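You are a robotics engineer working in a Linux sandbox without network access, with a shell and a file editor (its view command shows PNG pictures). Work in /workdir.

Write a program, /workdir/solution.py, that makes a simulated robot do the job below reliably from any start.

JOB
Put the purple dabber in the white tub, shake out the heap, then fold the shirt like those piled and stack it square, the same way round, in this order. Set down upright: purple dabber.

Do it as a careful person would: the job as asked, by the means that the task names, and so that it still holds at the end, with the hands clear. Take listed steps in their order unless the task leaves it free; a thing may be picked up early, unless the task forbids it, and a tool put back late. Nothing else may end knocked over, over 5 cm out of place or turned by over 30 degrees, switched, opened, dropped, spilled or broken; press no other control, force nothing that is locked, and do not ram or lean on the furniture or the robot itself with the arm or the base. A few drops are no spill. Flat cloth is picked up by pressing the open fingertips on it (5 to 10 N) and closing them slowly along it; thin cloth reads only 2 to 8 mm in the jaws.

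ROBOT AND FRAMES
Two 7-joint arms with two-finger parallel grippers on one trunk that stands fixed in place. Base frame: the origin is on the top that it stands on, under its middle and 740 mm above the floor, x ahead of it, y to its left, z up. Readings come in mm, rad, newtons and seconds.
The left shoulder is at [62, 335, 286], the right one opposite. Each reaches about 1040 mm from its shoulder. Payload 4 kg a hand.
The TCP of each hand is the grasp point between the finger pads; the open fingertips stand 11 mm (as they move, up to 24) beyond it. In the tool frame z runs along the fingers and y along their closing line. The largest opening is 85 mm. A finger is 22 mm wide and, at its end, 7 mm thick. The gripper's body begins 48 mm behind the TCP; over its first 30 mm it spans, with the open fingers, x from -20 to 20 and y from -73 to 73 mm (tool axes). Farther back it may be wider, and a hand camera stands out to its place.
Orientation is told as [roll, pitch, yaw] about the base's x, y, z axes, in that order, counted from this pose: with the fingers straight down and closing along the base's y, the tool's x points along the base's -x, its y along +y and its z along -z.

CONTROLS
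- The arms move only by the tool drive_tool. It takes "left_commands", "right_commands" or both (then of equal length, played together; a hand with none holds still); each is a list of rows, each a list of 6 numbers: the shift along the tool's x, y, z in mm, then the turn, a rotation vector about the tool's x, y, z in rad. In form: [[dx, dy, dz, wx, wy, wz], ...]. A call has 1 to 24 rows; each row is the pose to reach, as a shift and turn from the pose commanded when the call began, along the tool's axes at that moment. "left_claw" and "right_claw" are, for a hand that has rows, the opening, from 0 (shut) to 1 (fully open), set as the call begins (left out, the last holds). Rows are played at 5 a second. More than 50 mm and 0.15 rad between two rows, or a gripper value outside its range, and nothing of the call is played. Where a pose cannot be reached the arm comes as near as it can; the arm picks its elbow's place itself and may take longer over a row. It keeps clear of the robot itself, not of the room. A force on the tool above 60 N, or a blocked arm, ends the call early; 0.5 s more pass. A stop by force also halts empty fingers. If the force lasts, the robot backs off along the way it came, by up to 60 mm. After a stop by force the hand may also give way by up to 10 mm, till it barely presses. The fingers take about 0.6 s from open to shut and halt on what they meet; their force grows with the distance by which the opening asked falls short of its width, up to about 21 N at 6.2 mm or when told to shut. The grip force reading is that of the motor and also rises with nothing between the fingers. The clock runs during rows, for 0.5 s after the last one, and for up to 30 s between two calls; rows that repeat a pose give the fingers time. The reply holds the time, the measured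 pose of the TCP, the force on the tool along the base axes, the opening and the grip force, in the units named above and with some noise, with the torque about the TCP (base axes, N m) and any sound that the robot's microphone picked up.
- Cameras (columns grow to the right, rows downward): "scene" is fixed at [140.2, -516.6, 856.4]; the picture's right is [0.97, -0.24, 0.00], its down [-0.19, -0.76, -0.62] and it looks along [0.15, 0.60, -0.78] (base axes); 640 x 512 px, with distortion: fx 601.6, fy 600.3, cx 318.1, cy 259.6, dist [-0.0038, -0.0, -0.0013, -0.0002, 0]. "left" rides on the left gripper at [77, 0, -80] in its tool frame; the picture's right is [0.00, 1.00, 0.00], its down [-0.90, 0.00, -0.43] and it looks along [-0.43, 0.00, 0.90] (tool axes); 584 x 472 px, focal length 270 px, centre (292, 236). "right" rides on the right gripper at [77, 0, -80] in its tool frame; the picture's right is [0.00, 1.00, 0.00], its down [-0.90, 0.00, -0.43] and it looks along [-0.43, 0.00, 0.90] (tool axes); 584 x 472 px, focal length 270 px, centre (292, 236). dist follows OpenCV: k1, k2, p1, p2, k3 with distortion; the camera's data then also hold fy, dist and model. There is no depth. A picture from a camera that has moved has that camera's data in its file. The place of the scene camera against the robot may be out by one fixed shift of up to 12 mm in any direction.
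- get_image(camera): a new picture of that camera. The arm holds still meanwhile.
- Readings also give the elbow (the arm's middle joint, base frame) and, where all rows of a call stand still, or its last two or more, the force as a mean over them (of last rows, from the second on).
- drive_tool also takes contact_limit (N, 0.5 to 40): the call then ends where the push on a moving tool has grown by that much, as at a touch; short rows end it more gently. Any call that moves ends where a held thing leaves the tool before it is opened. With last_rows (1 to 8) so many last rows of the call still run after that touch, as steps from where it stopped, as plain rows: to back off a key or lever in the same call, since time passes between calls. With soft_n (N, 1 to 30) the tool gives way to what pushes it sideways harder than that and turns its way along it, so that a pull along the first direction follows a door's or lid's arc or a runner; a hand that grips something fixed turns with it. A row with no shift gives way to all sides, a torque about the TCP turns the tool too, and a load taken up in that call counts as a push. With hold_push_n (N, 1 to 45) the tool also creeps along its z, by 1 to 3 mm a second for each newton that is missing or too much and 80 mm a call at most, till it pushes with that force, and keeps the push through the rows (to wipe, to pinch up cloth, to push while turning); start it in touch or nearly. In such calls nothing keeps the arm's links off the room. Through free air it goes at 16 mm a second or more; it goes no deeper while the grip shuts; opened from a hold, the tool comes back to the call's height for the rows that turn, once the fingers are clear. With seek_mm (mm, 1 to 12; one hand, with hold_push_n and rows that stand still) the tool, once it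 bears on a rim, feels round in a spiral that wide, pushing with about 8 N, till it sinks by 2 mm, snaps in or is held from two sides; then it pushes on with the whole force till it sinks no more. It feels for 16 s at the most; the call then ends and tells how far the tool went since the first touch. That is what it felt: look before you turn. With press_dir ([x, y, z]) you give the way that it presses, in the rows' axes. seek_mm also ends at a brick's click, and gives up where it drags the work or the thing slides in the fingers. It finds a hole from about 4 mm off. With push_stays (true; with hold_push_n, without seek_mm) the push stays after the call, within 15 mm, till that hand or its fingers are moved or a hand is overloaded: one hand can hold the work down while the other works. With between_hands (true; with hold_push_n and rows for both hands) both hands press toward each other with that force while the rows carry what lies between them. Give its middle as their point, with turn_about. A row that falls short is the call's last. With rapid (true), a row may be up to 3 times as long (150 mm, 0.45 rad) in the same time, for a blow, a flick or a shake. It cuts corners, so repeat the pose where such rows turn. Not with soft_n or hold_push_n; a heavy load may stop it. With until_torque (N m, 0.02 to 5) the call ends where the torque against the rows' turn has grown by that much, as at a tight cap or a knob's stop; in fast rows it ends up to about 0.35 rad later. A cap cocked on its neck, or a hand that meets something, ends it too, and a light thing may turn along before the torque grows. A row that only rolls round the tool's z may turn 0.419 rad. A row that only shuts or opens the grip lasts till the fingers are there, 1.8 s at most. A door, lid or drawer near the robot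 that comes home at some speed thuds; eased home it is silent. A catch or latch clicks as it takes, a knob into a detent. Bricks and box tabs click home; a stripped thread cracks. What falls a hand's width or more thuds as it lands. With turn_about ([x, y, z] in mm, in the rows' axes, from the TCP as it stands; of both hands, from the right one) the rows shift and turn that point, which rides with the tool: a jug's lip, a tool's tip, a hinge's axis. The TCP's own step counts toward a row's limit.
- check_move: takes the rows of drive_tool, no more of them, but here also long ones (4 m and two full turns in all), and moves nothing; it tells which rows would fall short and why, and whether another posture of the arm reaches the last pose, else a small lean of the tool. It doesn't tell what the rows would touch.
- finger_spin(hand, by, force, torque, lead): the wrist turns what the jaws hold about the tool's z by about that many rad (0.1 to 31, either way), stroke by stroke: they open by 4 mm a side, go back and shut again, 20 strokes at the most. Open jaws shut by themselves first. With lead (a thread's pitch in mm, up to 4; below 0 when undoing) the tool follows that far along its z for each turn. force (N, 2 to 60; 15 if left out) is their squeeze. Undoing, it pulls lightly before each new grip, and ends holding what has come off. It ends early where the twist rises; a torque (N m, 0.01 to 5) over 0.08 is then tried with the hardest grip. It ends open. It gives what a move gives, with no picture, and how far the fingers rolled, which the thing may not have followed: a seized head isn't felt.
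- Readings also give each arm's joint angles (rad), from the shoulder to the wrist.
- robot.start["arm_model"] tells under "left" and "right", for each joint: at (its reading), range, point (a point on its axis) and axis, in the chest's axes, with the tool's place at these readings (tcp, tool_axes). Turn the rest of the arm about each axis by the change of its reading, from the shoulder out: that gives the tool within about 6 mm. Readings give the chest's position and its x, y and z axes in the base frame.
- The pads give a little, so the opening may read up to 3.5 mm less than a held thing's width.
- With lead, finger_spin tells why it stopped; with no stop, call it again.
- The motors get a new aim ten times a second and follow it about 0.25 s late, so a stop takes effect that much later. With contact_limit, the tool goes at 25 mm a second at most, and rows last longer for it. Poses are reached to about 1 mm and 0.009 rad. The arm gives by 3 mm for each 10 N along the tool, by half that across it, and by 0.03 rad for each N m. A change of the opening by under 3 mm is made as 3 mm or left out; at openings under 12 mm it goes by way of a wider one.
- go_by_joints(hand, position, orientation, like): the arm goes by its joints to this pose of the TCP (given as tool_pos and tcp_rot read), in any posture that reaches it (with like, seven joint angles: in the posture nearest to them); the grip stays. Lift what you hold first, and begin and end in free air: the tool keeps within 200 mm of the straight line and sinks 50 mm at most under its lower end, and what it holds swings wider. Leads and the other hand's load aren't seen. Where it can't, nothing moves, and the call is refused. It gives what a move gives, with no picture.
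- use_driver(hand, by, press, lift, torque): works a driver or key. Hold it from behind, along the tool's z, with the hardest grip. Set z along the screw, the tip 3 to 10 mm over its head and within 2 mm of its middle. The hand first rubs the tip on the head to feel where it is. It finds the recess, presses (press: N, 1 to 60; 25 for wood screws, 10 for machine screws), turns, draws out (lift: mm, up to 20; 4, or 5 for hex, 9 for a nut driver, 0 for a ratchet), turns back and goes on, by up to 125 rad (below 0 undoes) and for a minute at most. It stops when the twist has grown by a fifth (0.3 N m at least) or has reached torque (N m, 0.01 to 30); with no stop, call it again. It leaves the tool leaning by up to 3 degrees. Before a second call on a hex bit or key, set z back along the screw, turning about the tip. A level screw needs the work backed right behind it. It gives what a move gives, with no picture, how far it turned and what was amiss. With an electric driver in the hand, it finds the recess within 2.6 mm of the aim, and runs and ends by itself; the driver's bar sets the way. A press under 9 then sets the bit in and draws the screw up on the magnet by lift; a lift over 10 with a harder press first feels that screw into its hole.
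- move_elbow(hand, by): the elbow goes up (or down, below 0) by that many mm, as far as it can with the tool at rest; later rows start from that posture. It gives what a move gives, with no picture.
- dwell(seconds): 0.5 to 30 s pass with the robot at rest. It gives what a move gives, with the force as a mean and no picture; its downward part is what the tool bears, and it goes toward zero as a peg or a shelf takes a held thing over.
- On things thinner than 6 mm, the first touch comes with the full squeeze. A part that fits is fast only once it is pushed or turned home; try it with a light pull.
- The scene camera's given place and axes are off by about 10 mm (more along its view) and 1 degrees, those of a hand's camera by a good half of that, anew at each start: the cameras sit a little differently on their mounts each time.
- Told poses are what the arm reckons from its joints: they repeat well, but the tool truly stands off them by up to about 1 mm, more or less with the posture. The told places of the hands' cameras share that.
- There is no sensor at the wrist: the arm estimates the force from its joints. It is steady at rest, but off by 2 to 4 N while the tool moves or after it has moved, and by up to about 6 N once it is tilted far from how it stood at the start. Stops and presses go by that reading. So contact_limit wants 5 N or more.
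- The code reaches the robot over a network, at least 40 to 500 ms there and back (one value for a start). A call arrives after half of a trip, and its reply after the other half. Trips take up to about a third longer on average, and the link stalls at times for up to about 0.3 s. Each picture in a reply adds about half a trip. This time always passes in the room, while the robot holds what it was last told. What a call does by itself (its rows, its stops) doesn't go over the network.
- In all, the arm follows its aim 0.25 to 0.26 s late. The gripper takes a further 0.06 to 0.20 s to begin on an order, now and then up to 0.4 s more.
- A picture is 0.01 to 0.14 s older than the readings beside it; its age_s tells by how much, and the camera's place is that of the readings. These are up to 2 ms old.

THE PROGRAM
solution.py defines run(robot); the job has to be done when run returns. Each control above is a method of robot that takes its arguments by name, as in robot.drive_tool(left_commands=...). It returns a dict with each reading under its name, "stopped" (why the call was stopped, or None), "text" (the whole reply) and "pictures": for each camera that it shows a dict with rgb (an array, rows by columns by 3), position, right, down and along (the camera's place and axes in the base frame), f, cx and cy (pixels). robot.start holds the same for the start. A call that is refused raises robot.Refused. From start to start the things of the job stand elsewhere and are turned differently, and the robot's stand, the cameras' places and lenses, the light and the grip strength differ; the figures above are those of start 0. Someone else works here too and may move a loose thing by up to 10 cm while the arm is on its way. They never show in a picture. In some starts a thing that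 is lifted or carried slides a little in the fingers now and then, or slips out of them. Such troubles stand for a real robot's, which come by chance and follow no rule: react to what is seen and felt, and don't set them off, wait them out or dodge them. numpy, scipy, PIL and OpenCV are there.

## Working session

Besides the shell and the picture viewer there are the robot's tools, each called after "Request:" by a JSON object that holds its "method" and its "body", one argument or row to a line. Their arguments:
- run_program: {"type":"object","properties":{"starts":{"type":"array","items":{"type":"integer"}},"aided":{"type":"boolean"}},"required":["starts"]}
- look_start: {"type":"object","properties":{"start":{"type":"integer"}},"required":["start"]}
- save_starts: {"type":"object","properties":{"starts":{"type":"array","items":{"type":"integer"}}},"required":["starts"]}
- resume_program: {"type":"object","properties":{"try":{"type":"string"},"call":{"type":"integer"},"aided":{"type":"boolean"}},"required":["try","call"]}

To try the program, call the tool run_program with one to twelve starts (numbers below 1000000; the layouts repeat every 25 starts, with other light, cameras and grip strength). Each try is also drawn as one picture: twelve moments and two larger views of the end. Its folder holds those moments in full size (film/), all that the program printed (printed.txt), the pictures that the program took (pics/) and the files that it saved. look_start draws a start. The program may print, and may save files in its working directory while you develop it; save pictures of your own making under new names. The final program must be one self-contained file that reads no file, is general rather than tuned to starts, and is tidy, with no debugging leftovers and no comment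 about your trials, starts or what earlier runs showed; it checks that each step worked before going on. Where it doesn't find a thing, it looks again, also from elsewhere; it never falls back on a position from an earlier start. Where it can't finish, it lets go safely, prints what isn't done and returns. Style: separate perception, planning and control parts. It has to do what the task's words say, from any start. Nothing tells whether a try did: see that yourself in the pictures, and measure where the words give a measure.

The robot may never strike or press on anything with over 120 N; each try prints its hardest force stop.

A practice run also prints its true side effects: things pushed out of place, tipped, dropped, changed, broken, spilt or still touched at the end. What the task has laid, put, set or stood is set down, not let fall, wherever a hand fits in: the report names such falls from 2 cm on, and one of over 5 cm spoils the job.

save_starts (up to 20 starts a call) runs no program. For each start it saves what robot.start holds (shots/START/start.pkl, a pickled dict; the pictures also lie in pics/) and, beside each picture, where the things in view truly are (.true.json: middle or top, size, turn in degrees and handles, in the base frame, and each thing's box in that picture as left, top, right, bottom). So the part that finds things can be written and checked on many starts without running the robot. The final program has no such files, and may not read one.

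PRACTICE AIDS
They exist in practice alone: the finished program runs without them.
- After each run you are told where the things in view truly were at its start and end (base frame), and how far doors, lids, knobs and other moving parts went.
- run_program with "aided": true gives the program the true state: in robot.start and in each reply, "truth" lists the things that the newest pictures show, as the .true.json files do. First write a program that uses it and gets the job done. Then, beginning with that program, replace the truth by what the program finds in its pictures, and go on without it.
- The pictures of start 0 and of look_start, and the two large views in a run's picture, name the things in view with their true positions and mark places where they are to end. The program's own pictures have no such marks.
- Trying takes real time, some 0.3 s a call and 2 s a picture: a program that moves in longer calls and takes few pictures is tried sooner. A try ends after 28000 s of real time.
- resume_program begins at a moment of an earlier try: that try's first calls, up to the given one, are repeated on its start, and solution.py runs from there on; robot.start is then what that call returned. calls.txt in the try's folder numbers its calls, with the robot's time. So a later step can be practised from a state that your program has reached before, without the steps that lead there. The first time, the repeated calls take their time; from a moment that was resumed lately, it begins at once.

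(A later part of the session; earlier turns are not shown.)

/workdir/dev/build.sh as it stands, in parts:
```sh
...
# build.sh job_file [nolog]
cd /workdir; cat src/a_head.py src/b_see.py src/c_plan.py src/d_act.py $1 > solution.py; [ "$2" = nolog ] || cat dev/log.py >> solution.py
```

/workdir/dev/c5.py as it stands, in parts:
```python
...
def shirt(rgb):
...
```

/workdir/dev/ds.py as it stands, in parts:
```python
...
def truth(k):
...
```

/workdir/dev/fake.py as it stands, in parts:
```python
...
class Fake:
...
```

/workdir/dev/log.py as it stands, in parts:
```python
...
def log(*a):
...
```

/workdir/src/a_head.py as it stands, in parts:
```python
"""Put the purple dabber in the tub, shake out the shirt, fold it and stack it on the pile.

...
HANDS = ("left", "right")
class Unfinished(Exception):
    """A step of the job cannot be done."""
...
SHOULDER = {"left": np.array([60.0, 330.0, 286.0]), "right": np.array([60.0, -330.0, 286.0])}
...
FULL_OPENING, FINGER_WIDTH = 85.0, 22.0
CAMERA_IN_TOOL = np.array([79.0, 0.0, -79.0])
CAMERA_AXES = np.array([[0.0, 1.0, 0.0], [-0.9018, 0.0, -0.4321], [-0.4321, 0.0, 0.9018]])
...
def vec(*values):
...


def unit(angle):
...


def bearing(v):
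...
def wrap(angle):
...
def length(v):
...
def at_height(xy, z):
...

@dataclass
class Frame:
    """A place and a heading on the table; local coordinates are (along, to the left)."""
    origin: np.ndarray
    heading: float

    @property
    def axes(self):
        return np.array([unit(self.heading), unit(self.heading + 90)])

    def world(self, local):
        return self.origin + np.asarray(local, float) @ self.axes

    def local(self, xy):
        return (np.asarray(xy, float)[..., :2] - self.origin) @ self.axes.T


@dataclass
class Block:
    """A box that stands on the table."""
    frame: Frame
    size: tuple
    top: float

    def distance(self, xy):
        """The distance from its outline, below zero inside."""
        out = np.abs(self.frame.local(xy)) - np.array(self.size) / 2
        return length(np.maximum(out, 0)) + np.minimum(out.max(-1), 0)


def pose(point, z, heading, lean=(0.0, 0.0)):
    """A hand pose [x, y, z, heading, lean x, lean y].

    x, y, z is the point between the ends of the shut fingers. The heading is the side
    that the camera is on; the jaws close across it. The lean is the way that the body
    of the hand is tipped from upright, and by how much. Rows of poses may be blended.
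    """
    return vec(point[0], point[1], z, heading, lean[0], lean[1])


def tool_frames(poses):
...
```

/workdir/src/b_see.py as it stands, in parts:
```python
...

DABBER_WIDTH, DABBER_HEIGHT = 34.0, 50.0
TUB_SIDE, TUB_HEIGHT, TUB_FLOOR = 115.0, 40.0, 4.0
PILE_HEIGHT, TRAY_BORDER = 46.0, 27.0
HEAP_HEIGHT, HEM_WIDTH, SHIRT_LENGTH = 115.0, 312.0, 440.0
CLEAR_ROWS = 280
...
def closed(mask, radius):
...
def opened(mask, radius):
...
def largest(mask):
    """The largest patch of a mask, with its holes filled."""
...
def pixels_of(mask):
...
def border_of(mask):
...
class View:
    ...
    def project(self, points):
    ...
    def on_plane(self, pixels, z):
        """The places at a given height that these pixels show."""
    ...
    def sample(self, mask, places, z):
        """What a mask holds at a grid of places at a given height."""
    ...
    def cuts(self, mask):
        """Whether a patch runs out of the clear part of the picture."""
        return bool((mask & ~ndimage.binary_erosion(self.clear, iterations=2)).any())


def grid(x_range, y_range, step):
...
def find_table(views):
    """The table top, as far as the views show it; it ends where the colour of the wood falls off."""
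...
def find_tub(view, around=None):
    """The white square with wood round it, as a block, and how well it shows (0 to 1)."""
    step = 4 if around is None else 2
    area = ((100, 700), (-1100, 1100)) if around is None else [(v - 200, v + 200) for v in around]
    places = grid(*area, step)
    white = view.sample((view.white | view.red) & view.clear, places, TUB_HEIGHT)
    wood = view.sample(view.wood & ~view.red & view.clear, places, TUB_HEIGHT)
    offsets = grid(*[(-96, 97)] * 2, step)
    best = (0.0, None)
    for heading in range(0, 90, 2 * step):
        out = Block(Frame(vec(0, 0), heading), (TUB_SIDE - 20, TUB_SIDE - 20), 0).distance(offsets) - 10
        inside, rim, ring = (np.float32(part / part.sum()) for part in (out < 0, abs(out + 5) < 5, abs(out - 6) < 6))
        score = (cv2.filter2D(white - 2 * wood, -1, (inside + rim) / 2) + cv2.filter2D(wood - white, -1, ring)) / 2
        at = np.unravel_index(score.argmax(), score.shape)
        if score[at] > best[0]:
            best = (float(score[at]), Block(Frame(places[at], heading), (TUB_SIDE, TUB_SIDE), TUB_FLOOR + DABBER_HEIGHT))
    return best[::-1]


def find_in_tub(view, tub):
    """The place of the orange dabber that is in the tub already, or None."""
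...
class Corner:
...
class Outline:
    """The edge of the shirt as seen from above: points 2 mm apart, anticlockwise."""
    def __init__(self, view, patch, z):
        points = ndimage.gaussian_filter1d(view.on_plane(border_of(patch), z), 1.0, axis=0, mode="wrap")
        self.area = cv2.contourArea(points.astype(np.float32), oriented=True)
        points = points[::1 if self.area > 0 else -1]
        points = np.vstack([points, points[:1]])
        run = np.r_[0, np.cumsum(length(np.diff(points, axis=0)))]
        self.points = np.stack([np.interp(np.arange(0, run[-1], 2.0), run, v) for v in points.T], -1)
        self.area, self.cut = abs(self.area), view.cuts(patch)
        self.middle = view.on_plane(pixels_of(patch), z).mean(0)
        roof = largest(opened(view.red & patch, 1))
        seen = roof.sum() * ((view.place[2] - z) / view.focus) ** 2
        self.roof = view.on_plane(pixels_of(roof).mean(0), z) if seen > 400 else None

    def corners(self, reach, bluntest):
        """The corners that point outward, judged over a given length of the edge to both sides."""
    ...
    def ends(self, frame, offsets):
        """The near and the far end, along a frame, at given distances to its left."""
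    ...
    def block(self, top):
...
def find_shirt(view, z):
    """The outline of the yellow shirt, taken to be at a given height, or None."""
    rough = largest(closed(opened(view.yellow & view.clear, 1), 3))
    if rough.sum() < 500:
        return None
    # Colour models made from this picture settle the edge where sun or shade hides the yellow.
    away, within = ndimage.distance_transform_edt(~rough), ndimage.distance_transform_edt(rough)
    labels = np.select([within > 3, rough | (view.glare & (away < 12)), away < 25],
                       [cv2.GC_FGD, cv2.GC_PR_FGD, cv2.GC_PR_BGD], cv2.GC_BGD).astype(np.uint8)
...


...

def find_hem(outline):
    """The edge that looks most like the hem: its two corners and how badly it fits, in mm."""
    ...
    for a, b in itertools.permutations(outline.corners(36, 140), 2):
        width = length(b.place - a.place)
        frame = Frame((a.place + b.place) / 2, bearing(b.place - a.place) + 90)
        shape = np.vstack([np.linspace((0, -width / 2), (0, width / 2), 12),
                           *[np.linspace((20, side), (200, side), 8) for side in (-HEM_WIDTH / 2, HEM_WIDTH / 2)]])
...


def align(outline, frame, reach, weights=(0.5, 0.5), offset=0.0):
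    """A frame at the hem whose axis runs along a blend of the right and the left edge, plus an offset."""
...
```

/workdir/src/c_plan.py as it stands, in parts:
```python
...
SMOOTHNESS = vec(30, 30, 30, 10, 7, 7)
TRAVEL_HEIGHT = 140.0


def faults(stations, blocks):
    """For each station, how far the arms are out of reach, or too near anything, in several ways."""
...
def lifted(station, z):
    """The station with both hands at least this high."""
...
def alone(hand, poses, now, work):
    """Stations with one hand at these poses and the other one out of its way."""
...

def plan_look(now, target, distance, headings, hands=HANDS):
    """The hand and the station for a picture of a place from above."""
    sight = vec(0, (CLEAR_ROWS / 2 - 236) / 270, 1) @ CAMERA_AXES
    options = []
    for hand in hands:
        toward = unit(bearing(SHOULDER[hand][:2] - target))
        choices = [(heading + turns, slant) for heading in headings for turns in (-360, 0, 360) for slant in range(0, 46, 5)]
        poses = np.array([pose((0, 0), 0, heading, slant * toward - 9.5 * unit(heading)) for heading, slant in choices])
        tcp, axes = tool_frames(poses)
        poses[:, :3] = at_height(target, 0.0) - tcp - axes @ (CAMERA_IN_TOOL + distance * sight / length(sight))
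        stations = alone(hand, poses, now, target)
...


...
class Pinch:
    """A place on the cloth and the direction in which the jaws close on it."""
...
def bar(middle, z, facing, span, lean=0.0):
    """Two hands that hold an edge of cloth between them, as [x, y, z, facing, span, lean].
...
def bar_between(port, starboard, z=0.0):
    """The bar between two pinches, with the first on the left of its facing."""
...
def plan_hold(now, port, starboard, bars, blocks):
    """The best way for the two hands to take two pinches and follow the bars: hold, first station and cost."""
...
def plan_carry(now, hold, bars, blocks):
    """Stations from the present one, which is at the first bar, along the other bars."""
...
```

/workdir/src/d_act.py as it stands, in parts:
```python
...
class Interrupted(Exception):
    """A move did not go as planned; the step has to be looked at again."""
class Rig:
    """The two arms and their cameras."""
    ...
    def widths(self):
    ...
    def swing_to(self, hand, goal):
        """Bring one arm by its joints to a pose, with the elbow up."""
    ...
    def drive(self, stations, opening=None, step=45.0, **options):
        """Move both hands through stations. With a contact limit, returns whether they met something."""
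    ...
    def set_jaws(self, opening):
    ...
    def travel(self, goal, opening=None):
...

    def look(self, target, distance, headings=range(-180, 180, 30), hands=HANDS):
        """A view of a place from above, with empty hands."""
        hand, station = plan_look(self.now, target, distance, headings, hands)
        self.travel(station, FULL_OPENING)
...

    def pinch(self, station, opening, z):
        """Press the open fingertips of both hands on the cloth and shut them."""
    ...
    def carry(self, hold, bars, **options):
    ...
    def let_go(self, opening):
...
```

View /workdir/viz/s.png

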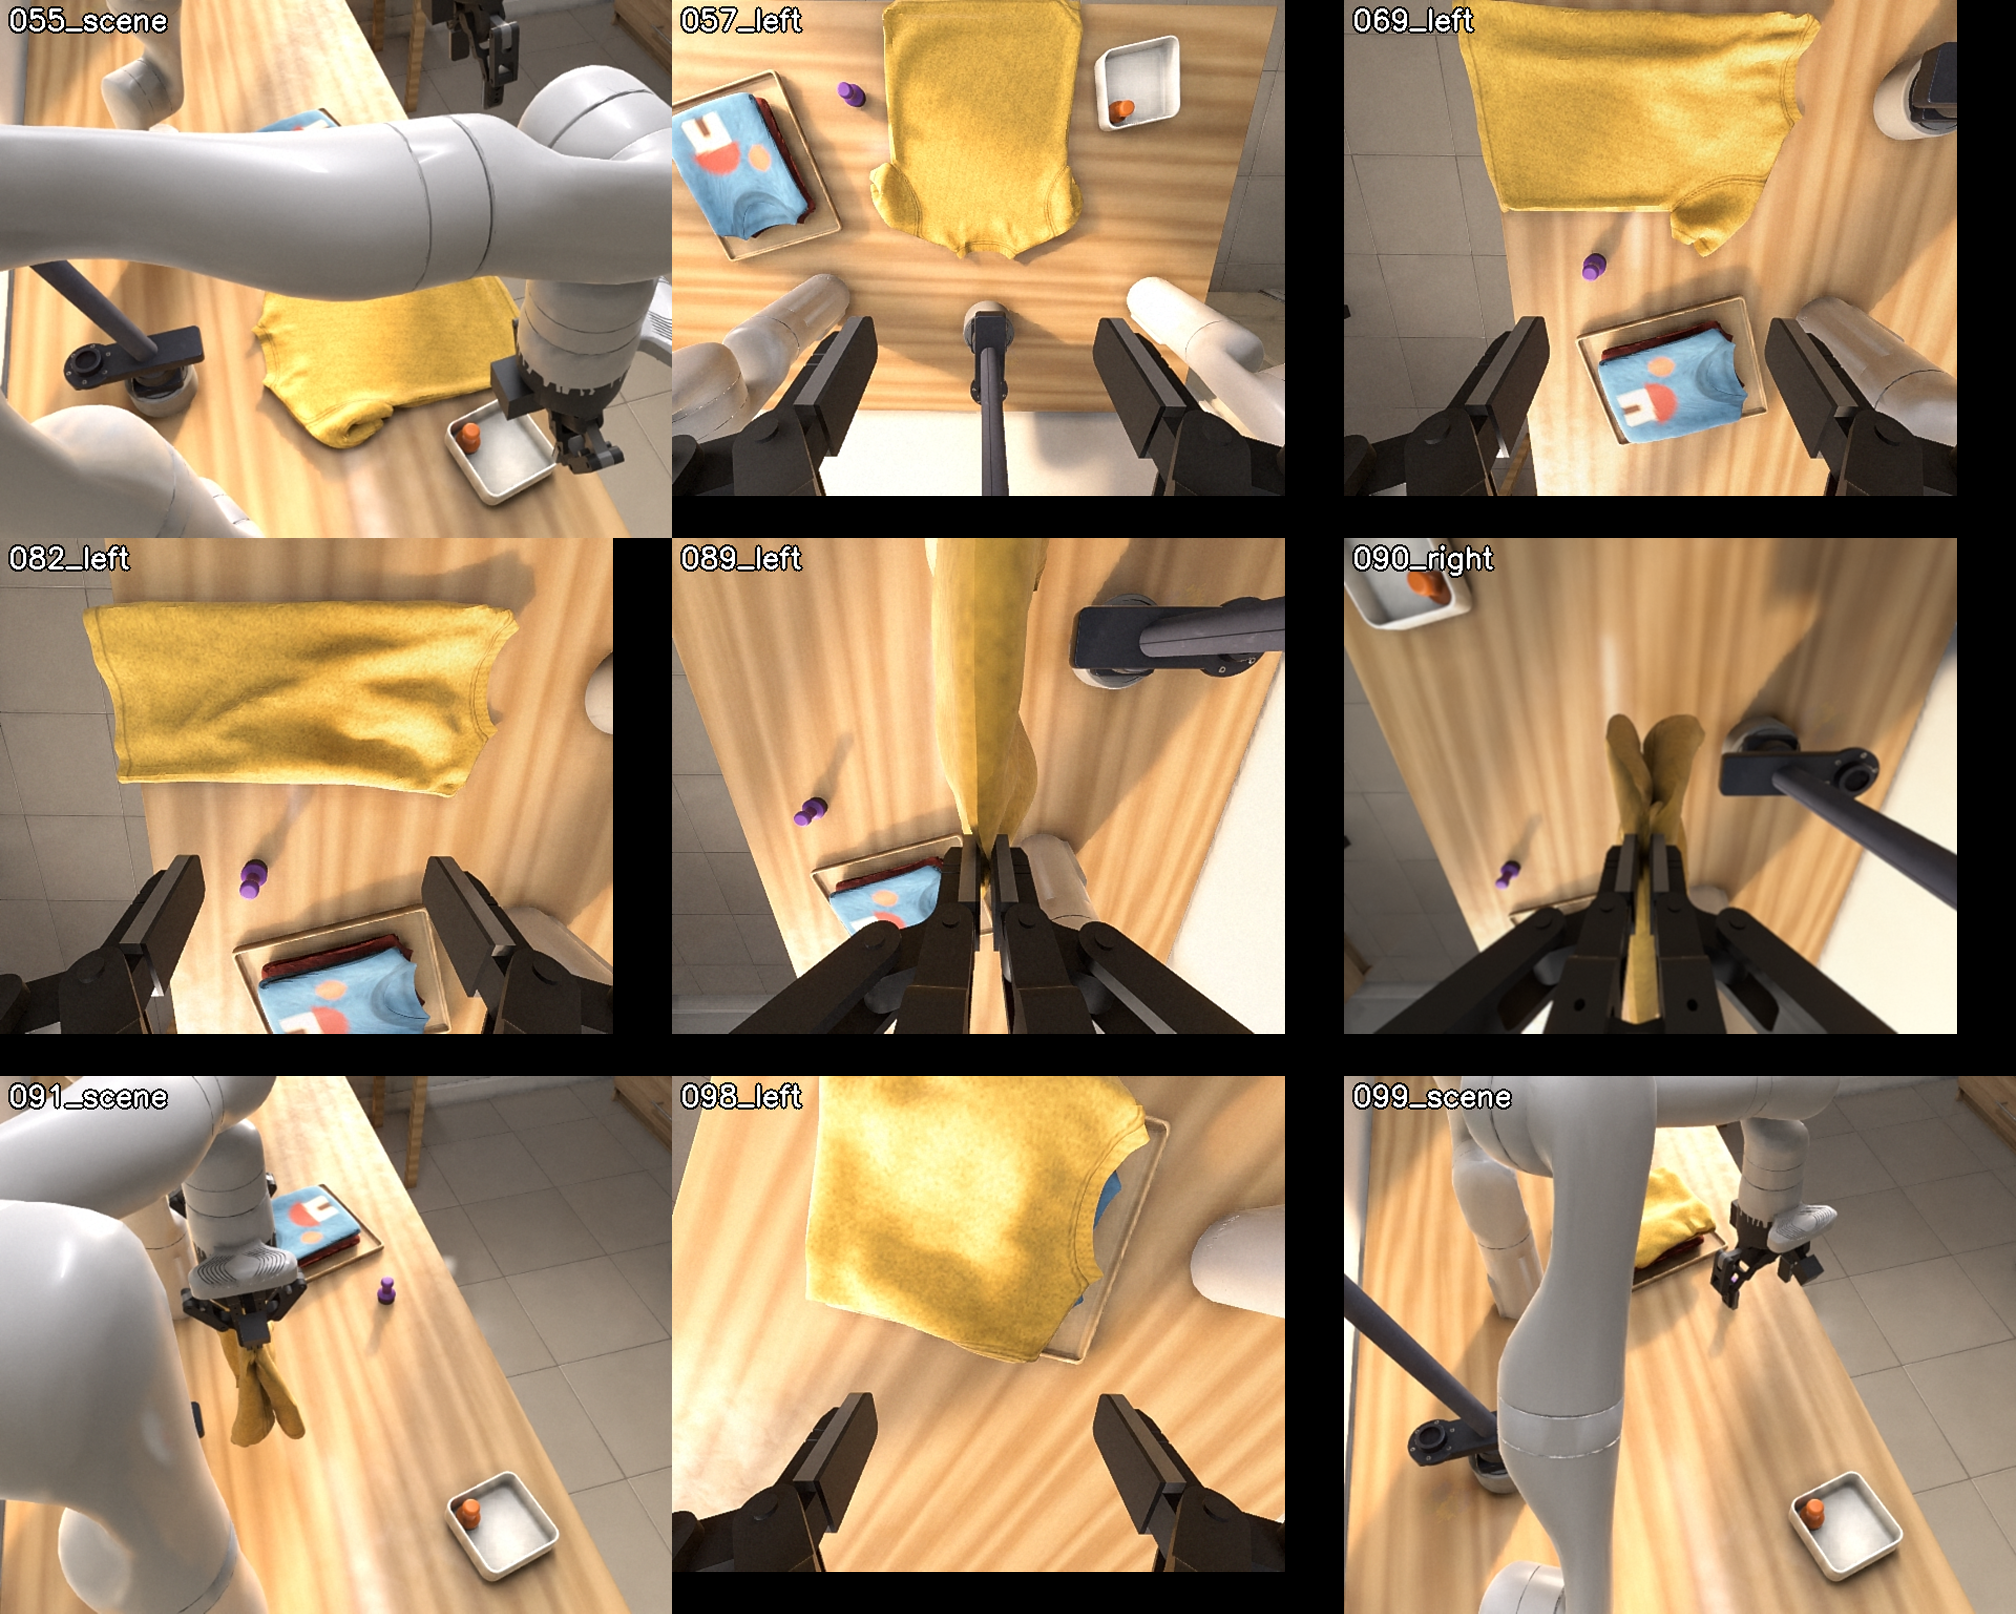

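```bash
cd /workdir && python3 - <<'EOF'
def sub(path, pairs):
    s=open(path).read()
    for a,b in pairs:
        assert a in s,(path,a)
        s=s.replace(a,b)
    open(path,'w').write(s)
sub('src/a_head.py',[('''    top: float

    def distance''','''    top: float
    cut: bool = False

    @property
    def place(self):
        return self.frame.origin

    def distance'''),('''"""A box that stands on the table."""''','''"""A box that stands on the table; cut tells that it was seen only in part."""''')])
s=open('src/b_see.py').read()
i=s.index("@dataclass\nclass Dabber"); j=s.index("@dataclass\nclass Corner")
s=s[:i]+'''@dataclass
class Dabber:
    """Where the purple dabber's middle is, and for one that lies, the direction from its foot to its knob."""
    place: np.ndarray
    lying: float = None
    cut: bool = False

    def silhouette(self, view):
        """The pixels that its purple part would fill."""
        axis = vec(0, 0, 1) if self.lying is None else at_height(unit(self.lying), 0.0)
        middle = at_height(self.place, DABBER_HEIGHT / 2 if self.lying is None else DABBER_WIDTH / 2)
        circle = unit(np.arange(0, 360, 20)).T @ linalg.null_space(axis[None]).T
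        rings = [view.project(middle + axis * (z - DABBER_HEIGHT / 2) + radius * circle) for z, radius in DABBER_PROFILE]
        mask = np.zeros(view.clear.shape, np.uint8)
        for pair in zip(rings, rings[1:]):
            cv2.fillConvexPoly(mask, cv2.convexHull(np.int32(16 * np.vstack(pair))), 1, shift=4)
        return mask > 0


def find_dabber(view):
    """The purple dabber, standing or lying as fits its patch best, or None."""
    patch = largest(opened(view.purple, 1))
    if patch.sum() < 25:
        return None
    seen = view.on_plane(pixels_of(patch).mean(0), DABBER_HEIGHT / 2)
    options = []
    for lying in (None, *range(0, 360, 10)):
        shape = Dabber(seen, lying).silhouette(view)
        if shape.any():
            dabber = Dabber(2 * seen - view.on_plane(pixels_of(shape).mean(0), DABBER_HEIGHT / 2), lying)
            shape = dabber.silhouette(view)
            options.append(((shape & patch).sum() / (shape | patch).sum() + 0.04 * (lying is None), dabber))
    return max(options, key=lambda option: option[0])[1] if options else None


def find_pile(view):
    """The top shirt of the pile, as a block that heads from its collar to its fold, or None."""
    patch = largest(opened(view.blue & view.clear, 1))
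    if patch.sum() < 400:
        return None
    middle, size, heading = cv2.minAreaRect(view.on_plane(border_of(patch), PILE_HEIGHT - 4).astype(np.float32))
    frame = Frame(vec(*middle), heading + 90 * (size[1] > size[0]))
    # The print lies nearer to the fold than to the collar.
    printed = pixels_of(patch & ~view.blue)
    if len(printed) and frame.local(view.on_plane(printed.mean(0), PILE_HEIGHT))[0] < 0:
        frame.heading += 180
    frame.heading = wrap(frame.heading)
    return Block(frame, (max(size) + PILE_ROUNDING, min(size) + PILE_ROUNDING), PILE_HEIGHT, view.cuts(patch))


'''+s[j:]
open('src/b_see.py','w').write(s)
sub('src/b_see.py',[
("DABBER_WIDTH, DABBER_HEIGHT = 34.0, 50.0\n","DABBER_WIDTH, DABBER_HEIGHT = 34.0, 50.0\nDABBER_PROFILE = ((11, 17), (19, 17), (24, 7.5), (35, 7.5), (39, 11.5), (49, 11.5))\n"),
("PILE_HEIGHT, TRAY_BORDER = 46.0, 27.0","PILE_HEIGHT, PILE_ROUNDING, TRAY_BORDER = 46.0, 12.0, 28.0"),
("        return bool((mask & ~ndimage.binary_erosion(self.clear, iterations=2)).any())","        return bool(mask[:2].any() or mask[CLEAR_ROWS - 2:].any() or mask[:, :2].any() or mask[:, -2:].any())"),
("runs out of the clear part of the picture","runs out of the picture or down to the fingers"),
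("    rough = largest(closed(opened(view.yellow & view.clear, 1), 3))\n","    rough = largest(closed(opened(view.yellow, 1), 3))\n"),
("self.middle = view.on_plane(pixels_of(patch), z).mean(0)","self.place = (self.points.min(0) + self.points.max(0)) / 2"),
('''as a block, and how well it shows (0 to 1)."""''','''as a block, or None."""'''),
('''    best = (0.0, None)
    for heading in range(0, 90, 2 * step):''','''    best = (0.42, None)
    for heading in range(0, 90, 2 * step):'''),
('''            best = (float(score[at]), Block(Frame(places[at], heading), (TUB_SIDE, TUB_SIDE), TUB_FLOOR + DABBER_HEIGHT))
    return best[::-1]''','''            shown = view.sample(view.clear, places[at] + offsets, TUB_HEIGHT)[out < 0].mean()
            best = (score[at], Block(Frame(places[at], heading), (TUB_SIDE, TUB_SIDE), TUB_FLOOR + DABBER_HEIGHT, shown < 0.9))
    return best[1]'''),
])
sub('src/c_plan.py',[
('''def plan_look(now, target, distance, headings, hands=HANDS):
    """The hand and the station for a picture of a place from above."""
    sight = vec(0, (CLEAR_ROWS / 2 - 236) / 270, 1) @ CAMERA_AXES
''','''def plan_look(now, target, z, distance, headings):
    """The hand and the station for a picture of a place from above, in the middle of what the fingers leave free."""
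    sight = vec(-np.sin(np.radians(SIGHT_ANGLE)), 0, np.cos(np.radians(SIGHT_ANGLE)))
'''),("    for hand in hands:\n        toward","    for hand in HANDS:\n        toward"),
("slant * toward - 9.5 * unit(heading)","slant * toward - SIGHT_ANGLE * unit(heading)"),
("at_height(target, 0.0) - tcp - axes @ (CAMERA_IN_TOOL + distance * sight / length(sight))","at_height(target, z) - tcp - axes @ (CAMERA_IN_TOOL + distance * sight)"),
("TRAVEL_HEIGHT = 140.0\n","TRAVEL_HEIGHT = 140.0\nSIGHT_ANGLE = 10.5\n"),
])
sub('src/d_act.py',[
("def look(self, target, distance, headings=range(-180, 180, 30), hands=HANDS):","def look(self, target, z, distance, headings):"),
("plan_look(self.now, target, distance, headings, hands)","plan_look(self.now, target, z, distance, headings)"),
])
EOF
cat >> src/c_plan.py <<'EOF'


# The dabber

KNOB_GRIP_HEIGHT = 25.0


def plan_dabber_grip(now, dabber, goal, jaws, blocks):
    """The hand that moves a standing dabber, its heading at both ends and its lean across the jaws."""
    options = []
    for hand in HANDS:
        choices = np.array(list(itertools.product(range(-270, 271, 15), jaws + 90 + np.arange(-540, 541, 180),
                                                  (0, -10, 10, -20, 20, -30, 30))), float)
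        cost = (choices[:, 2] / 10) ** 2 + ((choices[:, 1] - choices[:, 0]) / 90) ** 2
        cost += ((choices[:, 0] - now[HANDS.index(hand), 3]) / 90) ** 2
        for part, z in ((0, KNOB_GRIP_HEIGHT), (0, TRAVEL_HEIGHT), (0.5, 60), (1, TRAVEL_HEIGHT)):
            place, headings = dabber.place + part * (goal - dabber.place), choices[:, :2] @ (1 - part, part)
            poses = np.c_[np.tile(at_height(place, z), (len(choices), 1)), headings, choices[:, 2:] * unit(headings).T]
            cost += (faults(alone(hand, poses, now, place), blocks) ** 2).sum(-1)
        options.append((cost.min(), hand, *choices[cost.argmin()]))
    return min(options)[1:]


def plan_low_way(start, goal, blocks):
    """Places from start to goal, and how high a thing carried along them has to be lifted."""
    places = np.linspace(start, goal, int(length(goal - start) / 35) + 2)
    tops = [np.where(block.distance(places) < 55, block.top, 0) for block in blocks]
    return places, ndimage.maximum_filter1d(np.max(tops, 0), 3) + 14


# The shirt

HANG_HEIGHT, SLEEVE_SPAN, HEM_INSET = 500.0, 455.0, 20.0
FOLD_LINE, PACKET_TOP = 90.0, 20.0
# Outlines that must lie on the free table, from the hem toward the collar.
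SHORT_LAY = [(a, t) for a in np.linspace(-20, 330, 9) for t in (-175, -90, 0, 90, 175)]
FLAT_LAY = ([(a, t) for a in np.linspace(0, 400, 11) for t in (-160, -80, 0, 80, 160)]
            + [(a, t) for a in (260, 320, 380) for t in (-200, 200)] + [(435, t) for t in (-70, 0, 70)])


def free_places(table, tub, tray, footprint, headings, worked, count):
    """Frames at which a footprint lies clear of everything and the worked places are in easy reach, with their costs."""
    places = grid((-200, 900), (-1300, 1300), 10)
    room = np.minimum.reduce([tub.distance(places) - 15, tray.distance(places) + 12, 10 - table.distance(places),
                              length(places) - 70, places[..., 0] - 30,
                              *[length(places - SHOULDER[hand][:2]) - 70 for hand in HANDS]])
    origins = grid((100, 620), (-700, 701), 10).reshape(-1, 2)
    options = []
    for heading in headings:
        axes = Frame(vec(0, 0), heading).axes
        covered = (origins[:, None] + np.array(footprint) @ axes - places[0, 0]) / 10
        clear = ndimage.map_coordinates(room, [covered[..., 0], covered[..., 1]], order=1, mode="nearest").min(1)
        hands = origins[:, None] + np.array(worked) @ axes
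        far = np.maximum(*[length(hands - SHOULDER[hand][:2]) for hand in HANDS])
        cost = (np.maximum(0, 35 - clear) / 7) ** 2 + ((np.maximum(0, far - 560) / 70) ** 2).sum(1)
        options.append((cost.min(), Frame(origins[cost.argmin()], heading)))
    return sorted(options, key=lambda option: option[0])[:count]


def corner_pinch(corner, inset, turn):
    return Pinch(corner.place - inset * unit(corner.outward), corner.outward + turn)


def short_lay(place, span):
    """Bars that hang a shirt by two corners over a place and lay its lower part out behind them."""
    narrow = min(span, 300)
    return [bar(place.world((a, 0)), z, place.heading, width, lean) for a, z, width, lean in (
        (0, HANG_HEIGHT - 20, span, 0), (0, 390, span, 0), (110, 250, span, 0), (235, 140, (span + narrow) / 2, 0),
        (285, 55, narrow, 10))]


def plan_corner_hang(now, pinches, table, tub, tray):
    """Take the shirt by two corners: the hold, the first station, the bars up to the hang, and the place for the lay."""
    pinches = sorted(pinches, key=lambda pinch: pinch.place[1])
    start = bar_between(*pinches)
    options = []
    for cost, place in free_places(table, tub, tray, SHORT_LAY, range(75, 286, 15), [(0, 0), (285, 0)], 6):
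        lay = short_lay(place, max(start[4], 380))
        way = [bar(start[:2], 130, start[3], start[4] + 20),
               bar((2 * start[:2] + place.origin) / 3, HANG_HEIGHT - 40, start[3], max(start[4], 300)), lay[0]]
        hold, station, strain = plan_hold(now, *pinches, way[1:] + lay[-2:], [tub, tray])
        options.append((cost + strain / 3, hold, station, [start, *way], place))
    return min(options, key=lambda option: option[0])


def flat_lay(place, span, facing):
    """Bars that hang a shirt by its hem and lay it out flat from the collar on."""
    forward = np.cos(np.radians(facing - place.heading - 180))
    return [bar(place.world((a, 0)), z, facing, span, lean * forward) for a, z, lean in (
        (412, HANG_HEIGHT + 20, 0), (412, 420, 0), (272, 235, 0), (142, 105, 15), (22, 25, 30))]


def half_line_pinches(strip, along, sides):
    return [Pinch(strip.world((along, across)), strip.heading) for across in (sides[0] + 18, sides[1] - 18)]


def stack_bars(start, pile, packet_length):
    """Bars that lift a strip at its half line, so that it hangs folded, and bars that lay it on the pile."""
    middle, facing, span = start[:2], start[3], start[4] + 2
    clear = pile.top + packet_length + 35
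    lift = [bar(middle - back * unit(facing), z, facing, span) for back, z in ((10, 25), (packet_length - 30, packet_length - 15),
                                                                              (packet_length - 30, clear))]
    end = packet_length / 2 - 5
    lay = [bar(pile.frame.world((end - back, 0)), pile.top + z, pile.frame.heading, span, lean) for back, z, lean in (
        (packet_length + 5, packet_length + 35, 0), (packet_length + 5, packet_length - 5, 0), (120, 125, 12), (40, 50, 28),
        (0, PACKET_TOP, 30))]
    return lift, lay


def plan_hem_hang(now, pinches, turn_over, table, tub, tray, pile):
    """Take the shirt by its hem: the hold, the first station, the bars up to the hang, and the bars of the lay.

    The shirt is laid across the robot's front, where the hands can turn it to suit the pile without crossing.
    """
    start = bar_between(*pinches)
    span = min(start[4], HEM_WIDTH - 2 * HEM_INSET + 3)
    headings = [side + turn for side in (-90, 90) for turn in range(-30, 31, 10)]
    options = []
    for cost, place in free_places(table, tub, tray, FLAT_LAY, headings, [(20, 0), (200, 0), (410, 0)], 8):
        lay = flat_lay(place, HEM_WIDTH - 2 * HEM_INSET + 3, place.heading + (0 if turn_over else 180))
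        way = [bar(start[:2] - 30 * unit(start[3]), 60, start[3], span),
               bar(start[:2] - 170 * unit(start[3]), HANG_HEIGHT, start[3], lay[0][4]), lay[0]]
        hold, station, strain = plan_hold(now, *pinches, way[1:] + lay[-1:], [tub, tray])
        later = half_line_pinches(place, 200, (-FOLD_LINE, FOLD_LINE))
        lift, stack = stack_bars(bar_between(*later), pile, pile.size[0])
        strain += plan_hold(now, *later, lift[-1:] + stack[-1:], [tub, tray])[2]
        options.append((cost + strain / 3, hold, station, [start, *way], lay))
    return min(options, key=lambda option: option[0])


def fold_under_bars(start):
    """Bars that peel a fold line up, till the side and its sleeve hang free, and lay it back with them underneath."""
    middle, facing, span = start[:2], start[3], start[4] + 3
    return [bar(middle + out * unit(facing), z, facing, span, lean) for out, z, lean in (
        (-10, 25, 0), (-163, 175, 0), (-110, 115, 5), (-30, 45, 20), (10, 14, 25))]
EOF
cat > src/e_job.py <<'EOF'


class Job:
    """The steps of the job; each looks before it acts and checks what came of it."""

    def __init__(self, robot):
        self.rig = Rig(robot)
        self.table = self.tub = self.pile = self.dabber = self.shirt = None
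        self.free_place = None

    # Finding things

    @property
    def tray(self):
        return Block(self.pile.frame, tuple(side + 2 * TRAY_BORDER for side in self.pile.size), self.pile.top)

    def locate(self, name, find, guess, z, distance, headings=range(-180, 180, 30)):
        """Look at a thing from above: where it should be, and failing that all over the table."""
        search = [vec(340, y) for y in (0, -560, 560, -250, 250)]
        aim, thing = guess, None
        for _ in range(9):
            if aim is None and not search:
                break
            view = self.rig.look(search.pop(0), 0, 560, (0,)) if aim is None else self.rig.look(aim, z, distance, headings)
            thing = find(view)
            if thing is not None and aim is not None:
                if length(thing.place - aim) < (15 if thing.cut and distance > 600 else 0 if thing.cut else 0.25 * distance):
                    return thing
                distance = min(distance * 1.2, 620) if thing.cut else distance
            aim = None if thing is None else thing.place
        raise Unfinished(f"the {name} was not found")

    def survey(self):
        for hand, y in zip(HANDS, (300, -300)):
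            self.rig.swing_to(hand, pose((400, y), 396, 0))
        views = [self.rig.picture(hand) for hand in HANDS]
        self.table = find_table(views)

        def first(name, find, z, distance):
            seen = sorted(filter(None, map(find, views)), key=lambda thing: thing.cut)
            if seen and not seen[0].cut:
                return seen[0]
            return self.locate(name, find, seen[0].place if seen else None, z, distance)

        self.pile = first("pile", find_pile, PILE_HEIGHT, 380)
        self.shirt = first("shirt", lambda view: find_shirt(view, 20), 0, 420)
        self.tub = first("tub", find_tub, TUB_HEIGHT, 300)
        self.dabber = first("purple dabber", find_dabber, 25, 260)
        self.rig.blocks = [self.tub, self.tray]

    def see_tub(self):
        """Look at the tub and return the view."""
        views = []

        def find(view):
            views.append(view)
            return find_tub(view, self.tub.place) or find_tub(view)

        self.tub = self.locate("tub", find, self.tub.place, TUB_HEIGHT, 280)
        self.rig.blocks = [self.tub, self.tray]
        return views[-1]

    def see_pile(self):
        self.pile = self.locate("pile", find_pile, self.pile.place, PILE_HEIGHT, 360)
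        self.rig.blocks = [self.tub, self.tray]

    def see_shirt(self, guess, heading, z, distance):
        headings = [wrap(heading + turn) for turn in (0, 90, 180, 270)]
        self.shirt = self.locate("shirt", lambda view: find_shirt(view, z), guess, z, distance, headings)
        return self.shirt

    # The dabber

    def place_in_tub(self, view):
        """The place for the dabber, away from the one that is there, and the direction in which the jaws have room."""
        other = find_in_tub(view, self.tub)
        if other is None:
            return self.tub.place, self.tub.frame.heading
        away = bearing(self.tub.place - other)
        return self.tub.place + np.clip(56 - length(self.tub.place - other), 0, 26) * unit(away), away + 90

    def put_dabber_in_tub(self):
        for _ in range(5):
            view = self.see_tub()
            seen = find_dabber(view)
            if seen is not None and seen.lying is None and self.tub.distance(seen.place) < -DABBER_WIDTH / 2 + 3:
                return
            try:
                self.move_dabber(*self.place_in_tub(view))
            except Interrupted:
                self.rig.let_go(60)
        raise Unfinished("the purple dabber does not stand in the tub")

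    def move_dabber(self, goal, jaws):
        rig = self.rig
        self.dabber = self.locate("purple dabber", find_dabber, self.dabber.place, 25, 260)
        hand, first, last, lean = plan_dabber_grip(rig.now, self.dabber, goal, jaws, rig.blocks)
        k = HANDS.index(hand)

        def station(place, z, heading):
            return alone(hand, pose(place, z, heading, lean * unit(heading)), rig.now, place)

        # It may be moved while the hand comes, so the hand goes down only when it is still right below.
        for _ in range(4):
            place = self.dabber.place
            rig.travel(station(place, DABBER_HEIGHT + 20, first), FULL_OPENING)
            seen = find_dabber(rig.picture(hand))
            if seen is None or seen.lying is not None:
                raise Interrupted("the dabber is not under the hand")
            self.dabber = seen
            if length(seen.place - place) < 8:
                break
        else:
            raise Interrupted("the dabber keeps moving")
        rig.drive([station(seen.place, z, first) for z in (DABBER_HEIGHT + 12, KNOB_GRIP_HEIGHT)], np.where(np.arange(2) == k, 60, FULL_OPENING))
        rig.set_jaws(np.where(np.arange(2) == k, 0, FULL_OPENING))
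        if not 12 < rig.widths()[k] < DABBER_WIDTH + 4:
            raise Interrupted("the dabber is not in the jaws")
        places, lifts = plan_low_way(seen.place, goal, [*rig.blocks, self.shirt.block(HEAP_HEIGHT)])
        lifts[-1] = min(lifts[-1], self.tub.top + 14)
        way = [station(place, KNOB_GRIP_HEIGHT + lift, heading)
               for place, lift, heading in zip(places, lifts, np.linspace(first, last, len(places)))]
        self.dabber = Dabber((seen.place + goal) / 2)
        rig.drive(way, step=35)
        self.dabber = Dabber(goal)
        rest = KNOB_GRIP_HEIGHT + TUB_FLOOR
        rig.drive([station(goal, rest + 22, last)])
        for limit in (7, 12):
            if rig.now[k, 2] > rest + 2:
                rig.drive([station(goal, rest - 2, last)], step=3, contact_limit=limit)
        rig.let_go(np.where(np.arange(2) == k, 44, FULL_OPENING))

    # The shirt

    def shake(self, hold, hang):
        rig = self.rig
        high, low = rig.now, plan_carry(rig.now, hold, [hang, hang - bar((0, 0), 90, 0, 0)], rig.blocks)[-1]
        rig.drive([low, high, low, high, high], step=140, rapid=True)

    def hang_by_corners(self):
        """Lift the shirt by two corners, stretch it, shake it and lay its lower part out."""
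        rig = self.rig
        pinches = [corner_pinch(corner, 13, 90) for corner in far_corners(self.shirt)[0]]
        _, hold, station, way, place = plan_corner_hang(rig.now, pinches, self.table, self.tub, self.tray)
        rig.pinch(station, 42, 0)
        rig.carry(hold, way)
        rig.carry(hold, [way[-1], short_lay(place, SLEEVE_SPAN)[0]], contact_limit=7)
        lay = short_lay(place, length(rig.now[0, :2] - rig.now[1, :2]) - 8)
        self.shake(hold, lay[0])
        rig.carry(hold, lay)
        rig.let_go(42)
        return place.world((160, 0)), place.heading

    def hang_by_hem(self, corners):
        """Lift the shirt by its hem, shake it and lay it flat with its print up."""
        rig = self.rig
        outward = bearing(corners[1].place - corners[0].place) - 90
        pinches = [corner_pinch(Corner(corner.place, outward + turn, 90), 1.2 * HEM_INSET, 0)
                   for corner, turn in zip(corners[::-1], (45, -45))]
        _, hold, station, way, lay = plan_hem_hang(rig.now, pinches, self.shirt.roof is None, self.table, self.tub,
                                                   self.tray, self.pile)
        rig.pinch(station, 36, 0)
        rig.carry(hold, way)
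        self.shake(hold, lay[0])
        rig.carry(hold, lay)
        rig.let_go(42)
        return (lay[0][:2] + lay[-1][:2]) / 2, lay[0][3]

    def shake_out(self):
        """Get the shirt to lie flat with its print up; returns the frame at its hem."""
        self.see_shirt(self.shirt.place, 0, 8, 340)
        by_hem = False
        for _ in range(4):
            *corners, misfit = find_hem(self.shirt)
            log('hem', corners, misfit, 'roof', self.shirt.roof, 'area', self.shirt.area)
            if by_hem and misfit < 14 and self.shirt.roof is not None:
                frame = align(self.shirt, hem_frame(*corners), 230)
                return frame
            by_hem = misfit < 22
            place, heading = self.hang_by_hem(corners) if by_hem else self.hang_by_corners()
            self.see_shirt(place, heading, 3, 560 if by_hem else 500)
        raise Unfinished("the shirt does not lie flat")

    def fold_under(self, frame, side):
        """Fold one side of the shirt, the left (1) or the right (-1), under its middle."""
        rig = self.rig
        pinches = []
        for end, across, inset in ((0, side * (FOLD_LINE + 1), 24), (1, side * (FOLD_LINE - 5), -22)):
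            pinches.append(Pinch(frame.world((self.shirt.ends(frame, [across])[end][0] + inset, across)), frame.heading + 90))
        start = bar_between(*pinches[::side])
        bars = fold_under_bars(start)
        hold, station, _ = plan_hold(rig.now, *pinches[::side], bars[1::3], rig.blocks)
        rig.pinch(station, 36, -0.5)
        rig.carry(hold, [start, *bars], step=32)
        rig.let_go(40)

    def fold_sides(self, frame):
        report(self.shirt, frame)
        self.fold_under(frame, 1)
        self.see_shirt(frame.world((220, -50)), frame.heading, 4, 520)
        frame = align(self.shirt, frame, 380, (0, 1), -FOLD_LINE)
        report(self.shirt, frame)
        self.fold_under(frame, -1)
        self.see_pile()
        self.see_shirt(frame.world((220, 0)), frame.heading, 8, 500)
        frame = align(self.shirt, frame, 380)
        report(self.shirt, frame)
        return frame

    def stack(self, strip):
        rig = self.rig
        packet_length = self.pile.size[0]
        along = strip.local(self.shirt.points)[:, 0].max() - packet_length - 8
        pinches = half_line_pinches(strip, along, np.ravel(self.shirt.sides(strip, vec(along))))
        start = bar_between(*pinches)
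        lift, lay = stack_bars(start, self.pile, packet_length)
        hold, station, _ = plan_hold(rig.now, *pinches, lift[-1:] + lay[::2], rig.blocks)
        rig.pinch(station, 38, 0.5)
        rig.carry(hold, [start, *lift, lay[0]], step=38)
        rig.carry(hold, lay, step=30)
        rig.let_go(47)
        self.see_shirt(self.pile.place, self.pile.frame.heading, PILE_HEIGHT + 16, 420)
        report(self.shirt, Frame(self.pile.frame.world((packet_length / 2, 0)), self.pile.frame.heading + 180))


def run(robot):
    job = Job(robot)
    job.survey()
    log('survey', job.table, job.tub, job.pile, job.dabber, job.shirt.place)
    job.put_dabber_in_tub()
    job.stack(job.fold_sides(job.shake_out()))
EOF
python3 - <<'EOF'
s=open('/workdir/src/b_see.py').read()
s=s.replace('''def find_hem(outline):''','''def hem_frame(a, b):
    """The frame in the middle between two corners, in their order round the outline, heading into the shirt."""
    return Frame((a.place + b.place) / 2, bearing(b.place - a.place) + 90)


def find_hem(outline):''').replace('''        width = length(b.place - a.place)
        frame = Frame((a.place + b.place) / 2, bearing(b.place - a.place) + 90)
''','''        width, frame = length(b.place - a.place), hem_frame(a, b)
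''')
open('/workdir/src/b_see.py','w').write(s)
EOF
cat >> dev/log.py <<'EOF'
def report(o, frame):
    st = np.arange(10, 450, 30.0); st = st[st < frame.local(o.points)[:, 0].max()]
    log('frame', frame, 'area', round(o.area), 'cut', o.cut, 'roof', None if o.roof is None else frame.local(o.roof))
    log('   sides', *o.sides(frame, st)); log('   ends', *o.ends(frame, np.arange(-90, 91, 15)))
def _tell(name):
    f = globals()[name]
    def g(*a, **k):
        t = time.process_time(); r = f(*a, **k)
        log(f'  {name} {time.process_time()-t:.1f}s ->', ' '.join(repr(r).split())[:900]); return r
    globals()[name] = g
for _n in ('plan_dabber_grip', 'plan_corner_hang', 'plan_hem_hang', 'find_dabber', 'find_tub', 'find_pile', 'camera_shift'): _tell(_n)
EOF
dev/build.sh src/e_job.py
cat > dev/sim.py <<'EOF'
"""Plan every step for every layout from the true places, and report the worst faults along the rows."""
import sys,os; sys.path.insert(0,'/workdir/dev'); os.chdir('/tmp/dry')
from fake import Fake
from ds import truth
exec(open('/workdir/solution.py').read())
print=builtins.print
FRONT={7:515,8:515,9:512,22:512,14:465}; RIGHT={7:-400,8:-400,13:-400,14:-400,22:-400,24:-400,1:-552,11:-552,12:-552,4:-900,10:-752}
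NAMES=['arms']+[h+n for h in 'LR' for n in('near','far','bend','roll','body','room')]
def world(k):
    T=truth(k); tp=T.get('folded blue painting shirt',dict(centre=[330,380],yaw=90)); tb=T['white tub']
    r=RIGHT.get(k,-450)
    return (Block(Frame(vec(0,(r+900)/2),0),(2*FRONT.get(k,563),900-r),0),Block(Frame(vec(*tb['centre'][:2]),tb['yaw']),(115,115),54),
            Block(Frame(vec(*tp['centre'][:2]),tp['yaw']-90),(227,189),46),T)
class Rec(Rig):
    def __init__(s,*a): super().__init__(*a); s.tag=''; s.worst={}; s.lean={}; s.shifts={h:np.zeros(3) for h in HANDS}
    def rows_to(s,st,step):
        rows=super().rows_to(st,step); f=faults(rows,s.blocks); e=3*np.log(np.expm1(np.maximum(f,1e-9))).max(0)
        s.worst[s.tag]=np.maximum(s.worst.get(s.tag,-99),e); s.lean[s.tag]=max(s.lean.get(s.tag,0),length(rows[...,4:]).max()); return rows
    def picture(s,hand): return None
class Shape:
    def __init__(s,pts,roof=None): s.points=np.vstack([np.linspace(a,b,int(length(b-a))+2) for a,b in zip(pts,np.roll(pts,-1,0))]); s.roof=roof; s.place=s.points.mean(0); s.area=0; s.cut=False
    sides=Outline.sides; ends=Outline.ends; block=Outline.block
def shirt_at(frame,w=158): return Shape(frame.world([(0,-w),(440-(w-48)*.4,-w),(440,-48),(440,48),(440-(w-48)*.4,w),(0,w)]))
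HEAP_YAW={0:127}
def go(k):
    global far_corners
    table,tub,pile,T=world(k); job=Job(Fake()); rig=job.rig=Rec(Fake((400,300,420),(400,-300,420)))
    job.table,job.tub,job.pile=table,tub,pile; rig.blocks=[tub,job.tray]
    c=vec(*T['yellow painting shirt']['centre'][:2]); oc=np.array(T['yellow painting shirt']['own_corners'])[:,:2]
    yaw=bearing(oc[3]-oc[2])-136.3+127.4; F=Frame(c,yaw-127.4)
    far_corners=lambda o:[(Corner(F.world((46,-95)),F.heading-75,90),Corner(F.world((-74,62)),F.heading+130,90))]
    job.shirt=Shape(F.world([(100,0),(0,100),(-100,0),(0,-100)]))
    out=[]; t0=time.process_time()
    def look(place,heading,z,d): rig.tag+='_look'; rig.look(place,z,d,[wrap(heading+t) for t in(0,90,180,270)])
    rig.tag='dab'; D=Dabber(vec(*T['purple dabber']['centre'][:2])) if 'purple dabber' in T else None
    if D:
        job.dabber=D; job.locate=lambda *a:(rig.look(D.place,25,260,range(-180,180,30)),D)[1]; globals()['find_dabber']=lambda v:D
        rig.look(tub.place,40,280,range(-180,180,30)); w=rig.widths; rig.widths=lambda:vec(23,23); job.move_dabber(tub.place,bearing(tub.place-T['orange dabber']['centre'][:2])+90); rig.widths=w
    rig.tag='heap'; look(c,0,8,340)
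    rig.tag='h1'; place,heading=job.hang_by_corners(); look(place,heading,3,500)
    F1=Frame(place-160*unit(heading),heading); out.append(f'lay1 {F1.origin} {heading}')
    job.shirt=shirt_at(F1); rig.tag='h2'
    place,facing=job.hang_by_hem([Corner(F1.world((0,t)),0,90) for t in(152,-152)]); look(place,facing,3,560)
    F2=Frame(place-217*unit(facing),facing); out.append(f'flat {F2.origin} {facing}')
    job.shirt=shirt_at(F2)
    rig.tag='f1'; job.fold_under(F2,1); look(place,facing,4,520); rig.tag='f2'; job.fold_under(F2,-1); look(place,facing,4,500)
    job.shirt=shirt_at(F2,90); rig.tag='st'; job.see_shirt=lambda p,h,z,d:look(p,h,z,d); job.stack(F2)
    print(k,*out,f't={rig.robot.t:.0f} cpu={time.process_time()-t0:.0f}','|',*[f"{t}:"+','.join(f'{NAMES[i]}{e[i]:.0f}' for i in np.flatnonzero(e>4)) for t,e in rig.worst.items() if e.max()>4],'| lean',*[f'{t}{v:.0f}' for t,v in rig.lean.items() if v>40],flush=True)
for k in map(int,sys.argv[1:]):
    try: go(k)
    except Exception: print(k,traceback.format_exc()[-700:])
EOF
(OMP_NUM_THREADS=1 python3 dev/sim.py 0 1 2 3 4 5 6 7 8 9 10 11 > /tmp/s1.txt 2>&1 &) ; OMP_NUM_THREADS=1 python3 dev/sim.py 13 14 15 16 17 18 19 20 21 22 23 24 > /tmp/s2.txt 2>&1; sleep 5; cat /tmp/s1.txt /tmp/s2.txt | cut -c1-330 | head -70
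```

```text
0 lay1 [430.  70.] 195 flat [ 390. -140.] 110.0 t=128 cpu=7 | h1:Lnear5 h2:Lbend9 h2_look:Lbend24 st:Rfar9 st_look:Rfar10 | lean
1 lay1 [280. 140.] 270 flat [ 180. -250.] 60.0 t=123 cpu=7 | f1:Rnear12 st:Rfar9 st_look:Rfar10 | lean
2 lay1 [430.  60.] 195 flat [250. 240.] -80.0 t=130 cpu=6 | h1:Lnear4 h2:arms8 h2_look:Rbend10 st:Rfar11 st_look:Rfar11 | lean
3 lay1 [430.  60.] 195 flat [220. 220.] -80.0 t=124 cpu=7 | h1:Lnear4 st:Rfar10 st_look:Rfar11 | lean
4 lay1 [490. 300.] 180 flat [290. 520.] -80.0 t=135 cpu=6 | h1:arms25,Lfar11 h2:arms10,Rfar7 h2_look:arms13,Rfar16 f1_look:Rfar13,Rbend5 st_look:arms18 | lean st42 st_look42
5 lay1 [430.  60.] 195 flat [ 390. -190.] 110.0 t=129 cpu=5 | h1:Lnear4 h2:arms5,Lfar4 h2_look:arms8,Lfar13,Lbend26 st:Rfar8 st_look:Rfar9 | lean
6 lay1 [450. -20.] 165 flat [220. 210.] -70.0 t=132 cpu=4 | st:Rfar11 st_look:Rfar11 | lean
7 lay1 [240. 200.] 285 flat [ 320. -130.] 100.0 t=126 cpu=5 | h2_look:Lfar8,Lbend20 st:Rfar7 st_look:Rfar8 | lean
8 lay1 [ 280. -120.] 90 flat [300. 280.] -90.0 t=128 cpu=5 | h2:arms9,Rfar5 h2_look:arms7,Rfar14,Rbend16 st:Rfar8 st_look:Rfar9 | lean
9 lay1 [280. 180.] 270 flat [ 330. -170.] 100.0 t=128 cpu=5 | h2:Lfar4,Rnear4 h2_look:Lfar13,Lbend8 st:Rfar9 st_look:Rfar10 | lean
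10 lay1 [ 460. -180.] 195 flat [ 350. -450.] 100.0 t=129 cpu=4 | h1:Lfar17 h2:arms9,Lfar8 h2_look:arms21,Lfar17 st:Lfar10 | lean
11 lay1 [320.  80.] 255 flat [ 280. -280.] 80.0 t=129 cpu=5 | h2:arms5,Lfar4 h2_look:arms7,Lfar13,Lbend30 st_look:Rfar4 | lean
13 lay1 [370. -10.] 105 flat [170. 300.] -70.0 t=132 cpu=8 | h1:arms12 h2:Lnear7,Rfar7 h2_look:Rfar16 f1:Rroom13 f2:Lnear5 f2_look:Lnear7 st:arms19,Rfar8 st_look:Rfar9 | lean h250 h2_look50 f240
14 lay1 [270. 180.] 270 flat [ 250. -170.] 90.0 t=134 cpu=10 | h1:arms74,Rbody4 h2:arms10 h2_look:arms11,Lfar8,Lbend13 f1:Lnear7,Lbody7 f1_look:Lnear9 st:Rfar8 st_look:Rfar8 | lean f151 f1_look51
15 lay1 [ 320. -110.] 105 flat [290. 270.] -90.0 t=128 cpu=7 | h2:arms6 h2_look:arms14,Rfar12,Rbend19 st:Rfar10 st_look:Rfar11 | lean
16 lay1 [280. 180.] 270 flat [ 380. -170.] 110.0 t=124 cpu=6 | h1:arms35 h2:Lfar6 h2_look:Lfar15,Lbend5 st:Rfar8 st_look:Rfar9 | lean
17 lay1 [430.  60.] 195 flat [220. 230.] -70.0 t=132 cpu=4 | h1:Lnear4 st:Rfar11 st_look:Rfar12 | lean
18 lay1 [440.  40.] 195 flat [ 350. -200.] 100.0 t=128 cpu=5 | h2:arms7,Lbend7 h2_look:arms10,Lfar10,Lbend35 st:Rfar4 st_look:Rfar5 | lean
19 lay1 [430.  60.] 195 flat [ 220. -190.] 70.0 t=129 cpu=5 | h1:Lnear4 st:Rfar8 st_look:Rfar9 | lean
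20 lay1 [370. -70.] 105 flat [ 190. -170.] 70.0 t=133 cpu=4 | st:arms14,Rfar7 st_look:Rfar8 | lean
21 lay1 [350. -90.] 120 flat [ 180. -160.] 70.0 t=129 cpu=4 | st:arms16,Rfar9 st_look:Rfar9 | lean
22 lay1 [310. -70.] 90 flat [ 320. -120.] 100.0 t=137 cpu=5 | h1:arms12 st:Rfar9 st_look:Rfar9 | lean
23 lay1 [430.  60.] 195 flat [220. 220.] -70.0 t=132 cpu=4 | h1:Lnear4 st:Rfar10 st_look:Rfar11 | lean
24 lay1 [430.  60.] 195 flat [ 380. -150.] 110.0 t=126 cpu=4 | h1:Lnear4 h2:Lbend6,Rfar9 h2_look:arms6,Lfar4,Lbend32 st:Rfar8 st_look:Rfar9 | lean
```

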